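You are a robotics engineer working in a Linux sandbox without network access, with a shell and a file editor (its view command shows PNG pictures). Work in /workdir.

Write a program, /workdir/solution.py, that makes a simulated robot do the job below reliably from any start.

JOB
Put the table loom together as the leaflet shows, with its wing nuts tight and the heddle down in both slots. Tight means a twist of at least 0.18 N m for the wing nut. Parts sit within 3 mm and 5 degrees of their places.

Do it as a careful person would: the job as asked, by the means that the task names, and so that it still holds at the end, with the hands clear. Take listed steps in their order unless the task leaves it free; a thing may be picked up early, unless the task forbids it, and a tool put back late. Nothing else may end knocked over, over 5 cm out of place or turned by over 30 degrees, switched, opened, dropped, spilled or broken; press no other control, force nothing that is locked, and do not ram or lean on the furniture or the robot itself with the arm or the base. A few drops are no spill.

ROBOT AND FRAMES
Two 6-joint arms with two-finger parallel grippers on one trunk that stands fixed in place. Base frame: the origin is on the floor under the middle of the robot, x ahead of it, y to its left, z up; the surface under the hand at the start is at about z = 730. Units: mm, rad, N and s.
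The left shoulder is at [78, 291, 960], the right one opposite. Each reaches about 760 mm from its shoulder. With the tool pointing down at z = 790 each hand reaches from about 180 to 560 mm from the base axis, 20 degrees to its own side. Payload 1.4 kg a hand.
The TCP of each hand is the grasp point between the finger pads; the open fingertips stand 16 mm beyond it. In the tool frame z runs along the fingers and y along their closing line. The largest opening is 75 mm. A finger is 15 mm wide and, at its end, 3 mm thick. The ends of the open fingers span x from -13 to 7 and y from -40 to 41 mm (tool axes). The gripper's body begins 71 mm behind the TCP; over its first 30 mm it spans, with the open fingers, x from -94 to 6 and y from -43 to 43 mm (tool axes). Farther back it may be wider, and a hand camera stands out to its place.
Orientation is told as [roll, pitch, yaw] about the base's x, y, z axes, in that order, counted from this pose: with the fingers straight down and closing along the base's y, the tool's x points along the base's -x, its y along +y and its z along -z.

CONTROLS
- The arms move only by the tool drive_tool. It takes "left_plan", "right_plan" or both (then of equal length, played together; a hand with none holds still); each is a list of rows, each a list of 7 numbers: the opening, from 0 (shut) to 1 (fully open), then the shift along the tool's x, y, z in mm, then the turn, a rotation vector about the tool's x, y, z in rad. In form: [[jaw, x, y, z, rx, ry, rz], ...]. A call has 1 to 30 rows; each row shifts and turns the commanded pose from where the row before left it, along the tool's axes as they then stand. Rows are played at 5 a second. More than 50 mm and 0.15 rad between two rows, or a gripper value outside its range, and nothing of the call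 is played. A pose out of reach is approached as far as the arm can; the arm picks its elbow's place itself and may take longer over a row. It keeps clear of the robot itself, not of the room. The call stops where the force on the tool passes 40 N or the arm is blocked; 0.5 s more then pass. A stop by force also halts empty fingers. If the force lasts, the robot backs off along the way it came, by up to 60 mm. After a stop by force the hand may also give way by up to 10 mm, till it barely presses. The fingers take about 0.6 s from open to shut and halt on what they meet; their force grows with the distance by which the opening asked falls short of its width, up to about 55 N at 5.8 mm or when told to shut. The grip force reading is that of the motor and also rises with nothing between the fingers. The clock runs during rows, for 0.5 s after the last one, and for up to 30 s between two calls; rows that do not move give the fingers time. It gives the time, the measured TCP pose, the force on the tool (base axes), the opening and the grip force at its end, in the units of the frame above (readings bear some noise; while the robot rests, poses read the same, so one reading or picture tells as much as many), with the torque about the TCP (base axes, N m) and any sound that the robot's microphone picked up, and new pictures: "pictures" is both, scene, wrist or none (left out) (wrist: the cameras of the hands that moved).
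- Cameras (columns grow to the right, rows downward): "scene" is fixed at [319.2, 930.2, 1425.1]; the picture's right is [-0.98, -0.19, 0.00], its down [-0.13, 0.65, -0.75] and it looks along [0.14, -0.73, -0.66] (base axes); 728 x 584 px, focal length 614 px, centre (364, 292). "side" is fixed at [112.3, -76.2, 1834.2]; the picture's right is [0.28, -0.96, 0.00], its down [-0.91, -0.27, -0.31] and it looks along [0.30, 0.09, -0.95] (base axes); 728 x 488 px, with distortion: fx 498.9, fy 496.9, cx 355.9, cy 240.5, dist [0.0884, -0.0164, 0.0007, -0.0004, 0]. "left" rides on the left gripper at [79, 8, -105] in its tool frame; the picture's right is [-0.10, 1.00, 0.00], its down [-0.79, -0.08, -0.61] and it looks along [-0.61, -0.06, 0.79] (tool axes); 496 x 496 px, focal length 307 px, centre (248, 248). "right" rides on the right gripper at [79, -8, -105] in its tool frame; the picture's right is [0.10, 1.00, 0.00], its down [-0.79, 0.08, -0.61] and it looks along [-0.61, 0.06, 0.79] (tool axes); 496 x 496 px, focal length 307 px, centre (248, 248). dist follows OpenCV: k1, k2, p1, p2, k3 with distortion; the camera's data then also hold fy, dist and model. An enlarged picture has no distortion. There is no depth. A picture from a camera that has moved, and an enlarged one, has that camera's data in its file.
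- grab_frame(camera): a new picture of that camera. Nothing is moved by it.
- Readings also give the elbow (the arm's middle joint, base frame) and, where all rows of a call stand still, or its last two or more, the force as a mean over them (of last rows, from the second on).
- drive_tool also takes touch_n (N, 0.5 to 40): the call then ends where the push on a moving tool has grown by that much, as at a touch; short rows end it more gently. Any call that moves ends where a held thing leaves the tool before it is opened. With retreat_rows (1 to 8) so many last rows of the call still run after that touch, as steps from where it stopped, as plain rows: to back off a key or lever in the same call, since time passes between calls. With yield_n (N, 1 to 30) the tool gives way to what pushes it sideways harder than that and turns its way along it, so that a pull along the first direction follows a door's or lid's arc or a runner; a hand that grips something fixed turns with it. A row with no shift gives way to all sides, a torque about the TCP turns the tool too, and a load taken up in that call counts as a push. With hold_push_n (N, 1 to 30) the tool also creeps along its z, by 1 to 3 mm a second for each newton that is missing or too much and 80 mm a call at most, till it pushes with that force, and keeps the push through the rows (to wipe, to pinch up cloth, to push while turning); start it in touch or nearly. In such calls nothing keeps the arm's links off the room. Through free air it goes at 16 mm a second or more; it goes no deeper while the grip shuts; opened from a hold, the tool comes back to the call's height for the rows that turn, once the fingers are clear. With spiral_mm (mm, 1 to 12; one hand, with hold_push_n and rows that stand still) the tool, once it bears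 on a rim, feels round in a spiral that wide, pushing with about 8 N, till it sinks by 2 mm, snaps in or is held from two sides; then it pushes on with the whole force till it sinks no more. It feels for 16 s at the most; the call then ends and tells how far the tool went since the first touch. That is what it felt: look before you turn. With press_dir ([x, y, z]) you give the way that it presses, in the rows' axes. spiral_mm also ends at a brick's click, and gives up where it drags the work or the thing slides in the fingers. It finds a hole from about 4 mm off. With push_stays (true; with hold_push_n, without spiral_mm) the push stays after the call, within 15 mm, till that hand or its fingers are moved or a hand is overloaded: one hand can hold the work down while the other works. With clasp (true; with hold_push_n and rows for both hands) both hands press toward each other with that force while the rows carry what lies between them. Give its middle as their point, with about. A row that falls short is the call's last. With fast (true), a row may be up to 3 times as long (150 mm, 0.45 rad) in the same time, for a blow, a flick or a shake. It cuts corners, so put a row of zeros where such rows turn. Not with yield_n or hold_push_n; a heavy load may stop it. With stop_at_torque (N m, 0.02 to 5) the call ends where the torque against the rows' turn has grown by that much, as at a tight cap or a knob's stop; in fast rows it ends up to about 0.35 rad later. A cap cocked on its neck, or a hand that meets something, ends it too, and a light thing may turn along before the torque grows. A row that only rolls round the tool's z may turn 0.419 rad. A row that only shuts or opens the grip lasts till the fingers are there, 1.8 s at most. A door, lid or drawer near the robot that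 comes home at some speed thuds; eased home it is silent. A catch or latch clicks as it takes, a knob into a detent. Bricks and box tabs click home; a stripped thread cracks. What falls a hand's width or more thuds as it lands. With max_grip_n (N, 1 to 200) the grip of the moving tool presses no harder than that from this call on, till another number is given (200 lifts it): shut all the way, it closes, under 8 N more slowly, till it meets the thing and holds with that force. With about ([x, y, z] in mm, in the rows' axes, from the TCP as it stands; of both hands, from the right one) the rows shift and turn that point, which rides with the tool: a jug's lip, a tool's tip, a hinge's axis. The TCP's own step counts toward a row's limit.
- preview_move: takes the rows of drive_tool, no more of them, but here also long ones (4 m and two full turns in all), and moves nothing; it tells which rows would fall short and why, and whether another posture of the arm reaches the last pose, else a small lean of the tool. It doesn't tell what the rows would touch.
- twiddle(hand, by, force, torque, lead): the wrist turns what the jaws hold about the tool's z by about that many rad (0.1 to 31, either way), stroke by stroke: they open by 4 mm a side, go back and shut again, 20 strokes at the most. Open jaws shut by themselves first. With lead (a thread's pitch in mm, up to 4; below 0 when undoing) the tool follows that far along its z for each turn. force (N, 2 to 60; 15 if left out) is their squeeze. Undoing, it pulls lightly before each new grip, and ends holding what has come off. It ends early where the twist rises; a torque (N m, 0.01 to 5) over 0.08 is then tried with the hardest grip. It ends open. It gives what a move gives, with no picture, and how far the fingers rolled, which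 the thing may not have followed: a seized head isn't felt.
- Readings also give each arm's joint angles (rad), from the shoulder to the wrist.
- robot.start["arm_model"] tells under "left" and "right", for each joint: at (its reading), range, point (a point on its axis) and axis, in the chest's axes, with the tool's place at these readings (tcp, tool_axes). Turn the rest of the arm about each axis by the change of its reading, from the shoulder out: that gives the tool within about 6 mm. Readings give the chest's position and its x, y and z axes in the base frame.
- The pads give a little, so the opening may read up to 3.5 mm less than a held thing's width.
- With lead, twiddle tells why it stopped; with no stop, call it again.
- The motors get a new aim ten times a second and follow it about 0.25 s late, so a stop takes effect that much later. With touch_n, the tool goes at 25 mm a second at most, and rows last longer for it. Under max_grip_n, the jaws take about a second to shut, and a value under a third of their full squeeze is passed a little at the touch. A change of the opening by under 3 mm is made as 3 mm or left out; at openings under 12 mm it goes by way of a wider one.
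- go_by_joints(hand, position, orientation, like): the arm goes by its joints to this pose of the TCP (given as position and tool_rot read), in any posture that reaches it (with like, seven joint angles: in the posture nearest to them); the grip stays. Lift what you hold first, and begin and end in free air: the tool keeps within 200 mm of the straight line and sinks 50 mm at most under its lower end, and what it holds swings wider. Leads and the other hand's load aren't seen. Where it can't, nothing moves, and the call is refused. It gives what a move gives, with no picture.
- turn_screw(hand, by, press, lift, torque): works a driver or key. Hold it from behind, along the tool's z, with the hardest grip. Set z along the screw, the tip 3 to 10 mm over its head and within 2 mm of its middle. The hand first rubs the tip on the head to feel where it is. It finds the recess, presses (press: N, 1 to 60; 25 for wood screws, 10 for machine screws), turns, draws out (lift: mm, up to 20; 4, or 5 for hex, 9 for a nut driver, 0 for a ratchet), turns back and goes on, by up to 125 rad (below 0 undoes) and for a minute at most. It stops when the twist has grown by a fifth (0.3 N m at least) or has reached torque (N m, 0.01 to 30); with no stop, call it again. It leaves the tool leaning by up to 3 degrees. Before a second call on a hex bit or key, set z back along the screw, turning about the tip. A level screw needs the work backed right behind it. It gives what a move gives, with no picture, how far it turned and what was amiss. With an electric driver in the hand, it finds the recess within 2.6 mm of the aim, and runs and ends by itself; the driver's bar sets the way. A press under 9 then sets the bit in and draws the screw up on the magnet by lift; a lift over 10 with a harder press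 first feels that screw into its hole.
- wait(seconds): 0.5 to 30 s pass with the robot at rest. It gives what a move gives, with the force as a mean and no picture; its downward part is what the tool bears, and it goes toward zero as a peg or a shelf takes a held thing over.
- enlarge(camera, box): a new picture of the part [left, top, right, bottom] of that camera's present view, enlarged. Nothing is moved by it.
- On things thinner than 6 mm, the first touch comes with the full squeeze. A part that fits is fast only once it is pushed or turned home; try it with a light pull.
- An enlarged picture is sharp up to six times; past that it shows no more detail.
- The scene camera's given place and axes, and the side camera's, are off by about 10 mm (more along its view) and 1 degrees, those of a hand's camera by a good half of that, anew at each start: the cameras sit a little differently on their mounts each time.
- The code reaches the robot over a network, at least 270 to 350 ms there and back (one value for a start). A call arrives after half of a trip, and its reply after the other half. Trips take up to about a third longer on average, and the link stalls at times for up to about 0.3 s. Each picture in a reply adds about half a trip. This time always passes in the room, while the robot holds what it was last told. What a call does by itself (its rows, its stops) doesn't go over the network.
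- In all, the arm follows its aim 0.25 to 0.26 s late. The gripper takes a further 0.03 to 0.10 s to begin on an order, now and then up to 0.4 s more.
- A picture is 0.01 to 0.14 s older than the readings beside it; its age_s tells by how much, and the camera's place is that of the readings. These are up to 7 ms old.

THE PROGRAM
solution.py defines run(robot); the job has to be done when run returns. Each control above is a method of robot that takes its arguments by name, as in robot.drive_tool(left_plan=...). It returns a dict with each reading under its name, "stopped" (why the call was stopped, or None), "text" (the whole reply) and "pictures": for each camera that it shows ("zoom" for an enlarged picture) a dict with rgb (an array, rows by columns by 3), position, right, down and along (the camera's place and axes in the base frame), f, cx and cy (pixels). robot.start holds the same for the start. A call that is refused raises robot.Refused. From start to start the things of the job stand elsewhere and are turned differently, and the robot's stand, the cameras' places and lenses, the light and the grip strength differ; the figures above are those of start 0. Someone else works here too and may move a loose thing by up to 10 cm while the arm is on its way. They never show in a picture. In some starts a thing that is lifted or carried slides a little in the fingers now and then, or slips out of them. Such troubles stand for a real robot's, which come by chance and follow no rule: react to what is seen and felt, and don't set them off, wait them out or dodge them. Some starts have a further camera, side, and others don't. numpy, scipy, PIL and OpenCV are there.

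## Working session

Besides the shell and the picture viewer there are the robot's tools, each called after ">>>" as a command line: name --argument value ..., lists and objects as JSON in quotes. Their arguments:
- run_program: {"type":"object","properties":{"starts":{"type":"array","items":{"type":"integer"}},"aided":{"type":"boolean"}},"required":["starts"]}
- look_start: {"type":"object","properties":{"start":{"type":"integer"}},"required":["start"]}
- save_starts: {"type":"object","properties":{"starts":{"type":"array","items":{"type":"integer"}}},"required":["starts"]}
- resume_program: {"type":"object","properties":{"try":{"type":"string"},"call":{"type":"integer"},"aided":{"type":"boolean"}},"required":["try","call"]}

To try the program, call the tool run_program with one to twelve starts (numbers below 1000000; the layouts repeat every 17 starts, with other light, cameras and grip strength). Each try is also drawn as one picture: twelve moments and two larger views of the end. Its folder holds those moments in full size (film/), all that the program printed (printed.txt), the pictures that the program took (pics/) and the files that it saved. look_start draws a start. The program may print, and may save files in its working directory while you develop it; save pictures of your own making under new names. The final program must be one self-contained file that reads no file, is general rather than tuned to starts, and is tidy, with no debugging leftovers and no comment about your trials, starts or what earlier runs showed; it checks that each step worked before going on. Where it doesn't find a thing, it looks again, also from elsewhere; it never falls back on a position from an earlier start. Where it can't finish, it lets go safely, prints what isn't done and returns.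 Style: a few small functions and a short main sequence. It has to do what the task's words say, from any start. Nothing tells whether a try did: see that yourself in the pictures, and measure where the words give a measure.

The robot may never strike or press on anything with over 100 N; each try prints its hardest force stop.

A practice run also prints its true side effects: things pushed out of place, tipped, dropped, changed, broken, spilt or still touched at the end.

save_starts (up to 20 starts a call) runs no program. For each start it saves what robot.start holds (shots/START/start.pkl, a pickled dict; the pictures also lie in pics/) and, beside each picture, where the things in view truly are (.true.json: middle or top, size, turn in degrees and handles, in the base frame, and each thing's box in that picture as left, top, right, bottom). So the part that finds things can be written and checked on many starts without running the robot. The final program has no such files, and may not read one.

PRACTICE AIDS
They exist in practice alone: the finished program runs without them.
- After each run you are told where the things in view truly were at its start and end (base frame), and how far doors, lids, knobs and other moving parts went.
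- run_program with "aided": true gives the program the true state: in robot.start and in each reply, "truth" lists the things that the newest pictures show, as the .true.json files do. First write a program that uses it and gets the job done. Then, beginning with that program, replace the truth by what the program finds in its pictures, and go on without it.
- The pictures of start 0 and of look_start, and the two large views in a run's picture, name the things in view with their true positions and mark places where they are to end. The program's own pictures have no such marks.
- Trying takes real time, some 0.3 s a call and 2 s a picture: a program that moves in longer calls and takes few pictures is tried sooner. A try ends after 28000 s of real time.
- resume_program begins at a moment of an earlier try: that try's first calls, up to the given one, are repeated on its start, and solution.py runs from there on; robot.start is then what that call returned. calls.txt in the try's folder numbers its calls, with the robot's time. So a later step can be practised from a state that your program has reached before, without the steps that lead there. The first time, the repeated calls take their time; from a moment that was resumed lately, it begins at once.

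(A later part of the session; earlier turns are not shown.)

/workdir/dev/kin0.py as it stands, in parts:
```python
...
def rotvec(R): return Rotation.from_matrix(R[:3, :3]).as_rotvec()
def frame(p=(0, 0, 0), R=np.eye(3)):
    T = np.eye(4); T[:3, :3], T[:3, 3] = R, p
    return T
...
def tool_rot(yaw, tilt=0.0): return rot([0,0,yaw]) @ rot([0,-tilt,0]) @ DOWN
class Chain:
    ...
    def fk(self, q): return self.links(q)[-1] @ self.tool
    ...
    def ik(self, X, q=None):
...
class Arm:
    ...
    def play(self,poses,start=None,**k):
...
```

>>> run_program --starts '[1,2,3]' --aided true

```text
start 1: the program crashed; ended at 112 s after 50 calls; force stops 0; side effects: none; picture: runs/007_start1/film.png
truly, at the start (base frame, mm): loom bed middle [339.0, 69.0, 770.0], turned -16.0 degrees; frame riser middle [411.0, -158.0, 737.0], turned -62.0 degrees; frame riser middle [359.0, -117.0, 737.0], turned -27.0 degrees; frame riser middle [298.0, -141.0, 737.0], turned -138.0 degrees; frame riser middle [306.0, -360.0, 737.0], turned -72.0 degrees; side rail middle [332.0, 377.0, 746.0], turned 84.0 degrees; side rail middle [366.0, 479.0, 746.0], turned 66.0 degrees; warp beam middle [347.0, 267.0, 741.0], turned 1.0 degrees; warp beam middle [385.0, 316.0, 741.0], turned 3.0 degrees; heddle block middle [313.0, -254.0, 751.0], turned -61.0 degrees; heddle block middle [572.0, -3.0, 751.0], turned -26.0 degrees; rigid heddle middle [557.0, 154.0, 772.0], turned -79.0 degrees; wound shuttle middle [560.0, -278.0, 739.0], turned -91.0 degrees; wing nut middle [516.0, -131.0, 739.0], turned -16.0 degrees; wing nut middle [502.0, -311.0, 739.0], turned -76.0 degrees; wing nut middle [378.0, -410.0, 739.0], turned 122.0 degrees
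truly, at the end (base frame, mm): loom bed middle [339.0, 69.0, 770.0], turned -16.0 degrees; frame riser middle [411.0, -158.0, 737.0], turned -62.0 degrees; frame riser middle [359.0, -117.0, 737.0], turned -27.0 degrees; frame riser middle [298.0, -141.0, 737.0], turned -138.0 degrees; frame riser middle [306.0, -360.0, 737.0], turned -72.0 degrees; side rail middle [332.0, 377.0, 746.0], turned 84.0 degrees; side rail middle [366.0, 479.0, 746.0], turned 66.0 degrees; warp beam middle [347.0, 267.0, 741.0], turned 1.0 degrees; warp beam middle [385.0, 316.0, 741.0], turned 3.0 degrees; heddle block middle [313.0, -254.0, 751.0], turned -61.0 degrees; heddle block middle [572.0, -3.0, 751.0], turned -26.0 degrees; rigid heddle middle [557.0, 154.0, 772.0], turned -79.0 degrees; wound shuttle middle [560.0, -278.0, 739.0], turned -91.0 degrees; wing nut middle [516.0, -131.0, 739.0], turned -16.0 degrees; wing nut middle [502.0, -311.0, 739.0], turned -76.0 degrees; wing nut middle [378.0, -410.0, 739.0], turned 122.0 degrees
left [420, 200, 880] dead [ 2.3 15.5  7.7  6.3  9.5  6. ] bias [ 0.  -1.6 -3.6  1.7  1.3  1.2]
left [300, 150, 880] dead [ 3.8  8.5 11.2  1.   7.3  7. ] bias [-1.7 -2.6 -1.3 -0.3 -1.9  1.9]
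none mean [-3.5 -7.3 -5.   2.5 -5.2 -3.4 -1.8  0.7 -3.1] sd [5.7 9.2 6.7 4.2 6.3 3.7 2.3 1.4 3.2]
w1 mean [-2.5 -2.1  0.8 -0.9 -1.4 -2.  -0.5 -0.5 -0.4] sd [1.3 4.1 3.2 1.5 1.  1.5 0.7 0.7 1.3]
w2 mean [-5.1 -2.3 -1.2 -1.1 -1.4 -3.8 -1.6 -0.7 -0.7] sd [1.2 5.3 3.5 2.2 1.  1.2 0.7 0.8 1.4]
Traceback (most recent call last):
  File "solution.py", line 99, in run
    go(path+[q0]); E.append(np.r_[(aim-a.q)*1000,a.T[:3,3]-ch.fk(aim)[:3,3]])
    ~~^^^^^^^^^^^
  File "solution.py", line 80, in go
    r=a.play([ch.fk(q) for q in qs],start=ch.fk(aim),**k); aim=qs[-1]; return r
  File "solution.py", line 64, in play
    self.read(self.robot.drive_tool(**{self.side+'_plan':rows[i:i+30]},**(k if last else {})))
              ~~~~~~~~~~~~~~~~~~~~~^^^^^^^^^^^^^^^^^^^^^^^^^^^^^^^^^^^^^^^^^^^^^^^^^^^^^^^^^^
Refused: row 5 steps farther than a row can; nothing moved

start 2: the program crashed; ended at 114 s after 50 calls; force stops 0; side effects: none; picture: runs/007_start2/film.png
truly, at the start (base frame, mm): loom bed middle [322.0, 173.0, 770.0], turned -5.0 degrees; frame riser middle [383.0, -45.0, 737.0], turned -23.0 degrees; frame riser middle [482.0, -211.0, 737.0], turned 137.0 degrees; frame riser middle [402.0, -237.0, 737.0], turned 150.0 degrees; frame riser middle [438.0, 3.0, 737.0], turned -73.0 degrees; side rail middle [307.0, 497.0, 746.0], turned -87.0 degrees; side rail middle [413.0, 589.0, 746.0], turned -63.0 degrees; warp beam middle [358.0, 378.0, 741.0], turned -178.0 degrees; warp beam middle [348.0, 445.0, 741.0], turned 0.0 degrees; heddle block middle [390.0, -130.0, 751.0], turned -165.0 degrees; heddle block middle [308.0, -22.0, 751.0], turned 102.0 degrees; rigid heddle middle [533.0, 147.0, 772.0], turned -101.0 degrees; wound shuttle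 middle [551.0, -76.0, 739.0], turned -75.0 degrees; wing nut middle [220.0, -15.0, 739.0], turned -149.0 degrees; wing nut middle [204.0, -159.0, 739.0], turned 37.0 degrees; wing nut middle [266.0, -277.0, 739.0], turned -89.0 degrees
truly, at the end (base frame, mm): loom bed middle [322.0, 173.0, 770.0], turned -5.0 degrees; frame riser middle [383.0, -45.0, 737.0], turned -23.0 degrees; frame riser middle [482.0, -211.0, 737.0], turned 137.0 degrees; frame riser middle [402.0, -237.0, 737.0], turned 150.0 degrees; frame riser middle [438.0, 3.0, 737.0], turned -73.0 degrees; side rail middle [307.0, 497.0, 746.0], turned -87.0 degrees; side rail middle [413.0, 589.0, 746.0], turned -63.0 degrees; warp beam middle [358.0, 378.0, 741.0], turned -178.0 degrees; warp beam middle [348.0, 445.0, 741.0], turned 0.0 degrees; heddle block middle [390.0, -130.0, 751.0], turned -165.0 degrees; heddle block middle [308.0, -22.0, 751.0], turned 102.0 degrees; rigid heddle middle [533.0, 147.0, 772.0], turned -101.0 degrees; wound shuttle middle [551.0, -76.0, 739.0], turned -75.0 degrees; wing nut middle [220.0, -15.0, 739.0], turned -149.0 degrees; wing nut middle [204.0, -159.0, 739.0], turned 37.0 degrees; wing nut middle [266.0, -277.0, 739.0], turned -89.0 degrees
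left [420, 200, 880] dead [ 5.8 16.3  6.5  5.5  8.5  8.3] bias [-0.5  3.9 -7.4  2.3  0.3  1.6]
left [300, 150, 880] dead [ 4.8 10.   4.7  6.5  5.3  6.8] bias [-1.4 -1.9  1.4 -0.7 -1.   2.2]
none mean [-2.  -8.  -5.8  2.  -3.4  0.6 -1.9  0.7 -3.3] sd [ 5.4  9.1 10.6  9.2  3.8  7.2  2.6  1.2  4. ]
w1 mean [-3.  -2.  -2.  -0.  -0.6  0.4 -1.2 -0.4 -0.9] sd [3.  6.2 2.9 2.4 0.8 1.3 0.3 0.8 1.1]
w2 mean [-7.  -4.8  0.4  0.8 -1.6 -2.4 -1.1 -1.5 -1.2] sd [2.7 3.7 1.6 3.4 1.2 1.9 0.8 0.9 0.6]
Traceback (most recent call last):
  File "solution.py", line 99, in run
    go(path+[q0]); E.append(np.r_[(aim-a.q)*1000,a.T[:3,3]-ch.fk(aim)[:3,3]])
    ~~^^^^^^^^^^^
  File "solution.py", line 80, in go
    r=a.play([ch.fk(q) for q in qs],start=ch.fk(aim),**k); aim=qs[-1]; return r
  File "solution.py", line 64, in play
    self.read(self.robot.drive_tool(**{self.side+'_plan':rows[i:i+30]},**(k if last else {})))
              ~~~~~~~~~~~~~~~~~~~~~^^^^^^^^^^^^^^^^^^^^^^^^^^^^^^^^^^^^^^^^^^^^^^^^^^^^^^^^^^
Refused: row 5 steps farther than a row can; nothing moved

start 3: the program crashed; ended at 114 s after 50 calls; force stops 0; side effects: none; picture: runs/007_start3/film.png
truly, at the start (base frame, mm): loom bed middle [388.0, 97.0, 770.0], turned -99.0 degrees; frame riser middle [449.0, -236.0, 737.0], turned -68.0 degrees; frame riser middle [517.0, -111.0, 737.0], turned 152.0 degrees; frame riser middle [303.0, -335.0, 737.0], turned -118.0 degrees; frame riser middle [282.0, -224.0, 737.0], turned 70.0 degrees; side rail middle [419.0, 514.0, 746.0], turned 78.0 degrees; side rail middle [379.0, 411.0, 746.0], turned -109.0 degrees; warp beam middle [443.0, 281.0, 741.0], turned 179.0 degrees; warp beam middle [562.0, 325.0, 741.0], turned 0.0 degrees; heddle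 block middle [648.0, 155.0, 751.0], turned 169.0 degrees; heddle block middle [265.0, -105.0, 751.0], turned 8.0 degrees; rigid heddle middle [584.0, 77.0, 772.0], turned -84.0 degrees; wound shuttle middle [611.0, -165.0, 739.0], turned 1.0 degrees; wing nut middle [316.0, -103.0, 739.0], turned 60.0 degrees; wing nut middle [552.0, -318.0, 739.0], turned 12.0 degrees; wing nut middle [354.0, -251.0, 739.0], turned 176.0 degrees
truly, at the end (base frame, mm): loom bed middle [388.0, 97.0, 770.0], turned -99.0 degrees; frame riser middle [449.0, -236.0, 737.0], turned -68.0 degrees; frame riser middle [517.0, -111.0, 737.0], turned 152.0 degrees; frame riser middle [303.0, -335.0, 737.0], turned -118.0 degrees; frame riser middle [282.0, -224.0, 737.0], turned 70.0 degrees; side rail middle [419.0, 514.0, 746.0], turned 78.0 degrees; side rail middle [379.0, 411.0, 746.0], turned -109.0 degrees; warp beam middle [443.0, 281.0, 741.0], turned 179.0 degrees; warp beam middle [562.0, 325.0, 741.0], turned 0.0 degrees; heddle block middle [648.0, 155.0, 751.0], turned 169.0 degrees; heddle block middle [265.0, -105.0, 751.0], turned 8.0 degrees; rigid heddle middle [584.0, 77.0, 772.0], turned -84.0 degrees; wound shuttle middle [611.0, -165.0, 739.0], turned 1.0 degrees; wing nut middle [316.0, -103.0, 739.0], turned 60.0 degrees; wing nut middle [552.0, -318.0, 739.0], turned 12.0 degrees; wing nut middle [354.0, -251.0, 739.0], turned 176.0 degrees
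left [420, 200, 880] dead [ 3.  12.5  7.   7.8  8.2  5.3] bias [ 0.8 -3.  -2.5  2.2 -0.5  2.1]
left [300, 150, 880] dead [ 4.3  9.2 10.2  4.7  8.   6. ] bias [-2.4 -2.2 -1.6 -0.1 -1.2 -0.1]
none mean [ -3.  -10.   -3.5   0.1  -7.   -2.4  -1.6   1.   -3.6] sd [ 4.6 10.   7.   7.1  7.1  6.9  2.4  1.2  3.3]
w1 mean [-2.  -4.2  0.1  0.3 -2.   0.4 -0.2 -0.2 -1.4] sd [0.8 4.7 3.3 3.8 1.  1.3 1.1 0.6 0.6]
w2 mean [-4.  -2.6  1.9 -5.1 -1.6 -1.4 -1.3 -0.5 -0.5] sd [1.6 3.2 1.9 1.6 1.2 2.6 0.3 0.6 1.1]
Traceback (most recent call last):
  File "solution.py", line 99, in run
    go(path+[q0]); E.append(np.r_[(aim-a.q)*1000,a.T[:3,3]-ch.fk(aim)[:3,3]])
    ~~^^^^^^^^^^^
  File "solution.py", line 80, in go
    r=a.play([ch.fk(q) for q in qs],start=ch.fk(aim),**k); aim=qs[-1]; return r
  File "solution.py", line 64, in play
    self.read(self.robot.drive_tool(**{self.side+'_plan':rows[i:i+30]},**(k if last else {})))
              ~~~~~~~~~~~~~~~~~~~~~^^^^^^^^^^^^^^^^^^^^^^^^^^^^^^^^^^^^^^^^^^^^^^^^^^^^^^^^^^
Refused: row 5 steps farther than a row can; nothing moved
```

```bash
cd /workdir/dev; cat > t3.py <<'EOF'
def run(robot):
    np.set_printoptions(precision=2,suppress=True,linewidth=200)
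    arms=[Arm(robot,'left'),Arm(robot,'right')]; log=[]
    rng=np.random.default_rng(0)
    dead=np.array([4,12,8,6,8,7])*1e-3
    for a in arms:
        s=1 if a.side=='left' else -1
        ch=a.chain; aim=ch.at.copy()
        def go(qs,**k):
            nonlocal aim
            r=a.play([ch.fk(q) for q in qs],start=ch.fk(aim),**k); aim=qs[-1]; return r
        def line(q,n): return [aim+(q-aim)*(i+1)/n for i in range(n)]
        def err(X): return np.r_[a.T[:3,3]-X[:3,3],57*rotvec(a.T[:3,:3]@X[:3,:3].T)]
        def wig(q,A,n): return [q+dead*(-1)**k*x for k,x in enumerate(np.linspace(A,0.4,n))]+[q]
        for mode in ('wig1.5','wig1.1','sign'):
            E=[];N=[];Dn=[]
            for t in range(6):
                X=frame([rng.uniform(280,470),s*rng.uniform(50,300),880],tool_rot(rng.uniform(-.7,.7)-s*0.4)); q=ch.ik(X)
                if q is None: continue
                go(line(q,16)+wig(q,2,8)); es=[err(X)]
                for it in range(4):
                    e=ch.ik(X,a.q)-ch.ik(a.T,a.q)
                    if mode[:3]=='wig': go(wig(aim+0.9*e,float(mode[3:]),6))
                    else:
                        if it==0: side=np.zeros(6)
                        new=np.where(np.abs(e)>0.0008,np.sign(e),side)
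                        go([aim+0.9*e+(new-side)*dead*0.7]*2); side=new
                    es.append(err(X))
                E.append([[np.linalg.norm(e[:2]),abs(e[2]),np.abs(e[3:]).max()] for e in es])
                X0=a.T.copy(); dq=ch.ik(frame([0,0,-6])@X0,a.q)-ch.ik(X0,a.q)
                if mode=='sign':
                    new=np.where(np.abs(dq)>0.001,np.sign(dq),side); b=aim+(new-side)*dead*0.7
                    go([b+dq*k/4 for k in range(5)])
                else: go([aim+dq*k/8+dead*(-1)**k*(1.0 if mode=='wig1.5' else 0.7) for k in range(1,9)]+[aim+dq])
                Dn.append(err(frame([0,0,-6])@X0))
            print(a.side,mode,'xy,z,deg per iter',np.sqrt((np.array(E)**2).mean(0)).T,'descent rms',np.sqrt((np.array(Dn)**2).mean(0)))
        q0=ch.ik(frame([450,s*500,1000],tool_rot(0,0.5))) if s<0 else ch.ik(frame([330,330,1000],tool_rot(1.2,0.5)))
        go(line(q0,25)+[q0]*2)
        for jaw in (0,0.3,0.6,1):
            a.jaw=jaw; r=go([q0]*5,pictures='wrist'); p=r['pictures'][a.side]
            z=robot.enlarge(camera=a.side,box=[138,170,358,390])['pictures']['zoom']
            log.append(dict(side=a.side,pics=[p,z],T=a.T,gap=r[a.side+'_finger_gap']))
    pickle.dump(log,open('log.pkl','wb'))
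EOF
cat kin0.py t3.py > ../solution.py
```

```text
(no output)
```

>>> run_program --starts '[1,3]' --aided true

```text
start 1: the program ran to its end; ended at 607 s after 234 calls; force stops 0; side effects: none; picture: runs/008_start1/film.png
truly, at the start (base frame, mm): loom bed middle [339.0, 69.0, 770.0], turned -16.0 degrees; frame riser middle [411.0, -158.0, 737.0], turned -62.0 degrees; frame riser middle [359.0, -117.0, 737.0], turned -27.0 degrees; frame riser middle [298.0, -141.0, 737.0], turned -138.0 degrees; frame riser middle [306.0, -360.0, 737.0], turned -72.0 degrees; side rail middle [332.0, 377.0, 746.0], turned 84.0 degrees; side rail middle [366.0, 479.0, 746.0], turned 66.0 degrees; warp beam middle [347.0, 267.0, 741.0], turned 1.0 degrees; warp beam middle [385.0, 316.0, 741.0], turned 3.0 degrees; heddle block middle [313.0, -254.0, 751.0], turned -61.0 degrees; heddle block middle [572.0, -3.0, 751.0], turned -26.0 degrees; rigid heddle middle [557.0, 154.0, 772.0], turned -79.0 degrees; wound shuttle middle [560.0, -278.0, 739.0], turned -91.0 degrees; wing nut middle [516.0, -131.0, 739.0], turned -16.0 degrees; wing nut middle [502.0, -311.0, 739.0], turned -76.0 degrees; wing nut middle [378.0, -410.0, 739.0], turned 122.0 degrees
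truly, at the end (base frame, mm): loom bed middle [339.0, 69.0, 770.0], turned -16.0 degrees; frame riser middle [411.0, -158.0, 737.0], turned -62.0 degrees; frame riser middle [359.0, -117.0, 737.0], turned -27.0 degrees; frame riser middle [298.0, -141.0, 737.0], turned -138.0 degrees; frame riser middle [306.0, -360.0, 737.0], turned -72.0 degrees; side rail middle [332.0, 377.0, 746.0], turned 84.0 degrees; side rail middle [366.0, 479.0, 746.0], turned 66.0 degrees; warp beam middle [347.0, 267.0, 741.0], turned 1.0 degrees; warp beam middle [385.0, 316.0, 741.0], turned 3.0 degrees; heddle block middle [313.0, -254.0, 751.0], turned -61.0 degrees; heddle block middle [572.0, -3.0, 751.0], turned -26.0 degrees; rigid heddle middle [557.0, 154.0, 772.0], turned -79.0 degrees; wound shuttle middle [560.0, -278.0, 739.0], turned -91.0 degrees; wing nut middle [516.0, -131.0, 739.0], turned -16.0 degrees; wing nut middle [502.0, -311.0, 739.0], turned -76.0 degrees; wing nut middle [378.0, -410.0, 739.0], turned 122.0 degrees
left wig1.5 xy,z,deg per iter [[1.01 0.81 1.52 1.32 0.78]
 [0.41 0.57 1.27 0.69 0.79]
 [0.3  0.25 0.3  0.29 0.18]] descent rms [1.23 0.68 2.73 0.16 0.3  0.26]
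left wig1.1 xy,z,deg per iter [[1.85 0.59 1.17 1.2  0.85]
 [1.01 1.15 0.91 1.6  0.93]
 [0.45 0.24 0.22 0.22 0.19]] descent rms [1.08 0.9  2.42 0.19 0.29 0.1 ]
left sign xy,z,deg per iter [[1.49 0.87 1.03 1.46 0.64]
 [0.96 0.83 0.92 0.48 1.03]
 [0.55 0.17 0.24 0.35 0.26]] descent rms [1.08 0.64 1.91 0.14 0.26 0.09]
right wig1.5 xy,z,deg per iter [[1.08 0.68 0.57 0.92 0.71]
 [1.33 0.91 1.   1.33 0.88]
 [0.26 0.14 0.22 0.19 0.24]] descent rms [1.04 0.75 1.99 0.12 0.19 0.15]
right wig1.1 xy,z,deg per iter [[1.14 1.08 0.91 0.73 1.17]
 [2.54 1.64 0.73 0.91 1.41]
 [0.2  0.31 0.15 0.21 0.29]] descent rms [1.29 0.97 2.47 0.19 0.34 0.1 ]
right sign xy,z,deg per iter [[1.35 0.84 0.72 0.94 0.79]
 [2.13 0.99 0.75 0.79 1.06]
 [0.31 0.25 0.18 0.18 0.2 ]] descent rms [0.7  0.41 2.43 0.1  0.25 0.09]

start 3: the program ran to its end; ended at 614 s after 234 calls; force stops 0; side effects: none; picture: runs/008_start3/film.png
truly, at the start (base frame, mm): loom bed middle [388.0, 97.0, 770.0], turned -99.0 degrees; frame riser middle [449.0, -236.0, 737.0], turned -68.0 degrees; frame riser middle [517.0, -111.0, 737.0], turned 152.0 degrees; frame riser middle [303.0, -335.0, 737.0], turned -118.0 degrees; frame riser middle [282.0, -224.0, 737.0], turned 70.0 degrees; side rail middle [419.0, 514.0, 746.0], turned 78.0 degrees; side rail middle [379.0, 411.0, 746.0], turned -109.0 degrees; warp beam middle [443.0, 281.0, 741.0], turned 179.0 degrees; warp beam middle [562.0, 325.0, 741.0], turned 0.0 degrees; heddle block middle [648.0, 155.0, 751.0], turned 169.0 degrees; heddle block middle [265.0, -105.0, 751.0], turned 8.0 degrees; rigid heddle middle [584.0, 77.0, 772.0], turned -84.0 degrees; wound shuttle middle [611.0, -165.0, 739.0], turned 1.0 degrees; wing nut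 middle [316.0, -103.0, 739.0], turned 60.0 degrees; wing nut middle [552.0, -318.0, 739.0], turned 12.0 degrees; wing nut middle [354.0, -251.0, 739.0], turned 176.0 degrees
truly, at the end (base frame, mm): loom bed middle [388.0, 97.0, 770.0], turned -99.0 degrees; frame riser middle [449.0, -236.0, 737.0], turned -68.0 degrees; frame riser middle [517.0, -111.0, 737.0], turned 152.0 degrees; frame riser middle [303.0, -335.0, 737.0], turned -118.0 degrees; frame riser middle [282.0, -224.0, 737.0], turned 70.0 degrees; side rail middle [419.0, 514.0, 746.0], turned 78.0 degrees; side rail middle [379.0, 411.0, 746.0], turned -109.0 degrees; warp beam middle [443.0, 281.0, 741.0], turned 179.0 degrees; warp beam middle [562.0, 325.0, 741.0], turned 0.0 degrees; heddle block middle [648.0, 155.0, 751.0], turned 169.0 degrees; heddle block middle [265.0, -105.0, 751.0], turned 8.0 degrees; rigid heddle middle [584.0, 77.0, 772.0], turned -84.0 degrees; wound shuttle middle [611.0, -165.0, 739.0], turned 1.0 degrees; wing nut middle [316.0, -103.0, 739.0], turned 60.0 degrees; wing nut middle [552.0, -318.0, 739.0], turned 12.0 degrees; wing nut middle [354.0, -251.0, 739.0], turned 176.0 degrees
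left wig1.5 xy,z,deg per iter [[1.12 1.02 1.38 1.32 1.07]
 [1.3  2.18 1.43 1.75 1.9 ]
 [0.29 0.26 0.26 0.28 0.24]] descent rms [1.18 0.59 2.22 0.14 0.25 0.14]
left wig1.1 xy,z,deg per iter [[1.43 1.   1.   0.95 0.87]
 [1.84 1.5  0.69 0.66 1.12]
 [0.41 0.23 0.2  0.18 0.19]] descent rms [0.56 0.68 3.08 0.09 0.21 0.05]
left sign xy,z,deg per iter [[1.64 0.97 0.69 0.92 0.96]
 [1.86 1.15 0.46 0.43 0.65]
 [0.34 0.21 0.17 0.2  0.21]] descent rms [1.29 0.49 1.9  0.11 0.25 0.14]
right wig1.5 xy,z,deg per iter [[1.4  1.09 0.89 1.12 0.87]
 [2.82 1.33 1.19 1.09 0.55]
 [0.3  0.3  0.21 0.28 0.25]] descent rms [1.23 0.8  1.98 0.21 0.28 0.17]
right wig1.1 xy,z,deg per iter [[0.98 0.87 0.9  1.04 1.34]
 [2.21 2.29 0.97 1.31 1.29]
 [0.25 0.31 0.2  0.34 0.26]] descent rms [0.87 0.56 2.81 0.18 0.19 0.13]
right sign xy,z,deg per iter [[1.3  0.46 0.87 0.88 0.72]
 [2.77 1.69 0.43 0.52 0.84]
 [0.39 0.22 0.19 0.21 0.23]] descent rms [1.16 0.75 1.66 0.13 0.35 0.08]
```

```bash
cd /workdir && ls . dev runs && cat dev/kin0.py
```

```text
.:
dev
mont.py
pics
runs
shots
solution.py
start0
tmp

dev:
g1.py
g2.py
g3.py
g4.py
g5.py
g6.py
g7.py
geo.py
kin0.py
t1.py
t2.py
t3.py
vis0.py

runs:
002_start0
004_start0
005_start10
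005_start15
005_start7
006_start15
007_start1
007_start2
007_start3
008_start1
008_start3
import time, pickle
import numpy as np, cv2
from scipy.spatial.transform import Rotation
np.set_printoptions(precision=2,suppress=True,linewidth=200)
DOWN = np.diag([-1.0, 1.0, -1.0])
JOINTS = [0, 1, 3, 4, 5, 6]
def rot(v): return cv2.Rodrigues(np.asarray(v, float))[0]
def rotvec(R): return Rotation.from_matrix(R[:3, :3]).as_rotvec()
def frame(p=(0, 0, 0), R=np.eye(3)):
    T = np.eye(4); T[:3, :3], T[:3, 3] = R, p
    return T
def inv(T): return frame(-T[:3, :3].T @ T[:3, 3], T[:3, :3].T)
def apply(T, p): return np.asarray(p, float) @ T[:3, :3].T + T[:3, 3]
def wrap(a, period=2*np.pi): return (a + period/2) % period - period/2
def tool_rot(yaw, tilt=0.0): return rot([0,0,yaw]) @ rot([0,-tilt,0]) @ DOWN
class Chain:
    def __init__(self, start, side):
        m = start["arm_model"][side]
        chest = frame(start["chest position"], np.array(start["chest axes"]).T)
        self.at = np.array(m["at"])[JOINTS]
        self.range = np.array(m["range"])[JOINTS]
        self.point = apply(chest, np.array(m["point"])[JOINTS])
        self.axis = np.array(m["axis"])[JOINTS] @ chest[:3, :3].T
        self.axis /= np.linalg.norm(self.axis, axis=1)[:, None]
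        self.tool = chest @ frame(m["tcp"], Rotation.from_matrix(np.array(m["tool_axes"]).T).as_matrix())
    def links(self, q):
        T, out = np.eye(4), []
        for p, a, d in zip(self.point, self.axis, q - self.at):
            R = rot(a * d)
            T = T @ frame(p - R @ p, R)
            out.append(T)
        return out
    def fk(self, q): return self.links(q)[-1] @ self.tool
    def jac(self, q):
        L = self.links(q); T = L[-1] @ self.tool
        a = np.array([l[:3,:3] @ x for l, x in zip(L, self.axis)]); p = np.array([apply(l, x) for l, x in zip(L, self.point)])
        return T, np.hstack([np.cross(a, T[:3,3]-p), a]).T
    def ik(self, X, q=None):
        if q is None:
            d = X[:3,3]-self.point[0]; az=np.arctan2(d[1],d[0]); yaw=wrap(np.arctan2(-X[1,0],-X[0,0])-az)
            s=self.axis[0][2]
            q=np.array([s*az,0.7,1.2,1.1,np.pi/2,np.clip(-s*yaw,-2,2)])
        for _ in range(60):
            T,J=self.jac(q)
            e=np.r_[X[:3,3]-T[:3,3],200*rotvec(X[:3,:3]@T[:3,:3].T)]; J[3:]*=200
            if np.abs(e).max()<0.01: return q
            d=np.linalg.solve(J.T@J+25*np.eye(6),J.T@e)
            q=np.clip(q+d*min(1,0.4/np.abs(d).max()),*self.range.T)
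        return None
class Arm:
    def __init__(self, robot, side):
        self.robot,self.side=robot,side; self.chain=Chain(robot.start,side); self.jaw=1.0; self.read(robot.start)
    def read(self,r):
        s=self.side; self.r=r
        self.T=frame(r[s+'_position'],Rotation.from_euler('xyz',r[s+'_tool_rot']).as_matrix()@DOWN)
        self.q=np.array(r[s+'_joint angles'])[JOINTS]
    def play(self,poses,start=None,**k):
        rows=[];P=self.T if start is None else start
        for X in poses:
            D=inv(P)@X; rows.append([self.jaw,*D[:3,3],*rotvec(D)]); P=X
        rows=[[float(v) for v in r] for r in rows]
        for i in range(0,len(rows),30):
            last=i+30>=len(rows)
            self.read(self.robot.drive_tool(**{self.side+'_plan':rows[i:i+30]},**(k if last else {})))
            if self.r['stopped']: print('STOP',self.r['stopped']); break
        return self.r
    def goq(self,q,**k):
        A,B=self.chain.fk(self.q),self.chain.fk(q)
        n=int(max(np.linalg.norm(A[:3,3]-B[:3,3])/30,np.abs(q-self.q).max()/0.09,np.linalg.norm(rotvec(inv(A)@B))/0.09))+1
        return self.play([self.chain.fk(self.q+(q-self.q)*min(1,(i+1)/n)) for i in range(n+2)],start=A,**k)
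```

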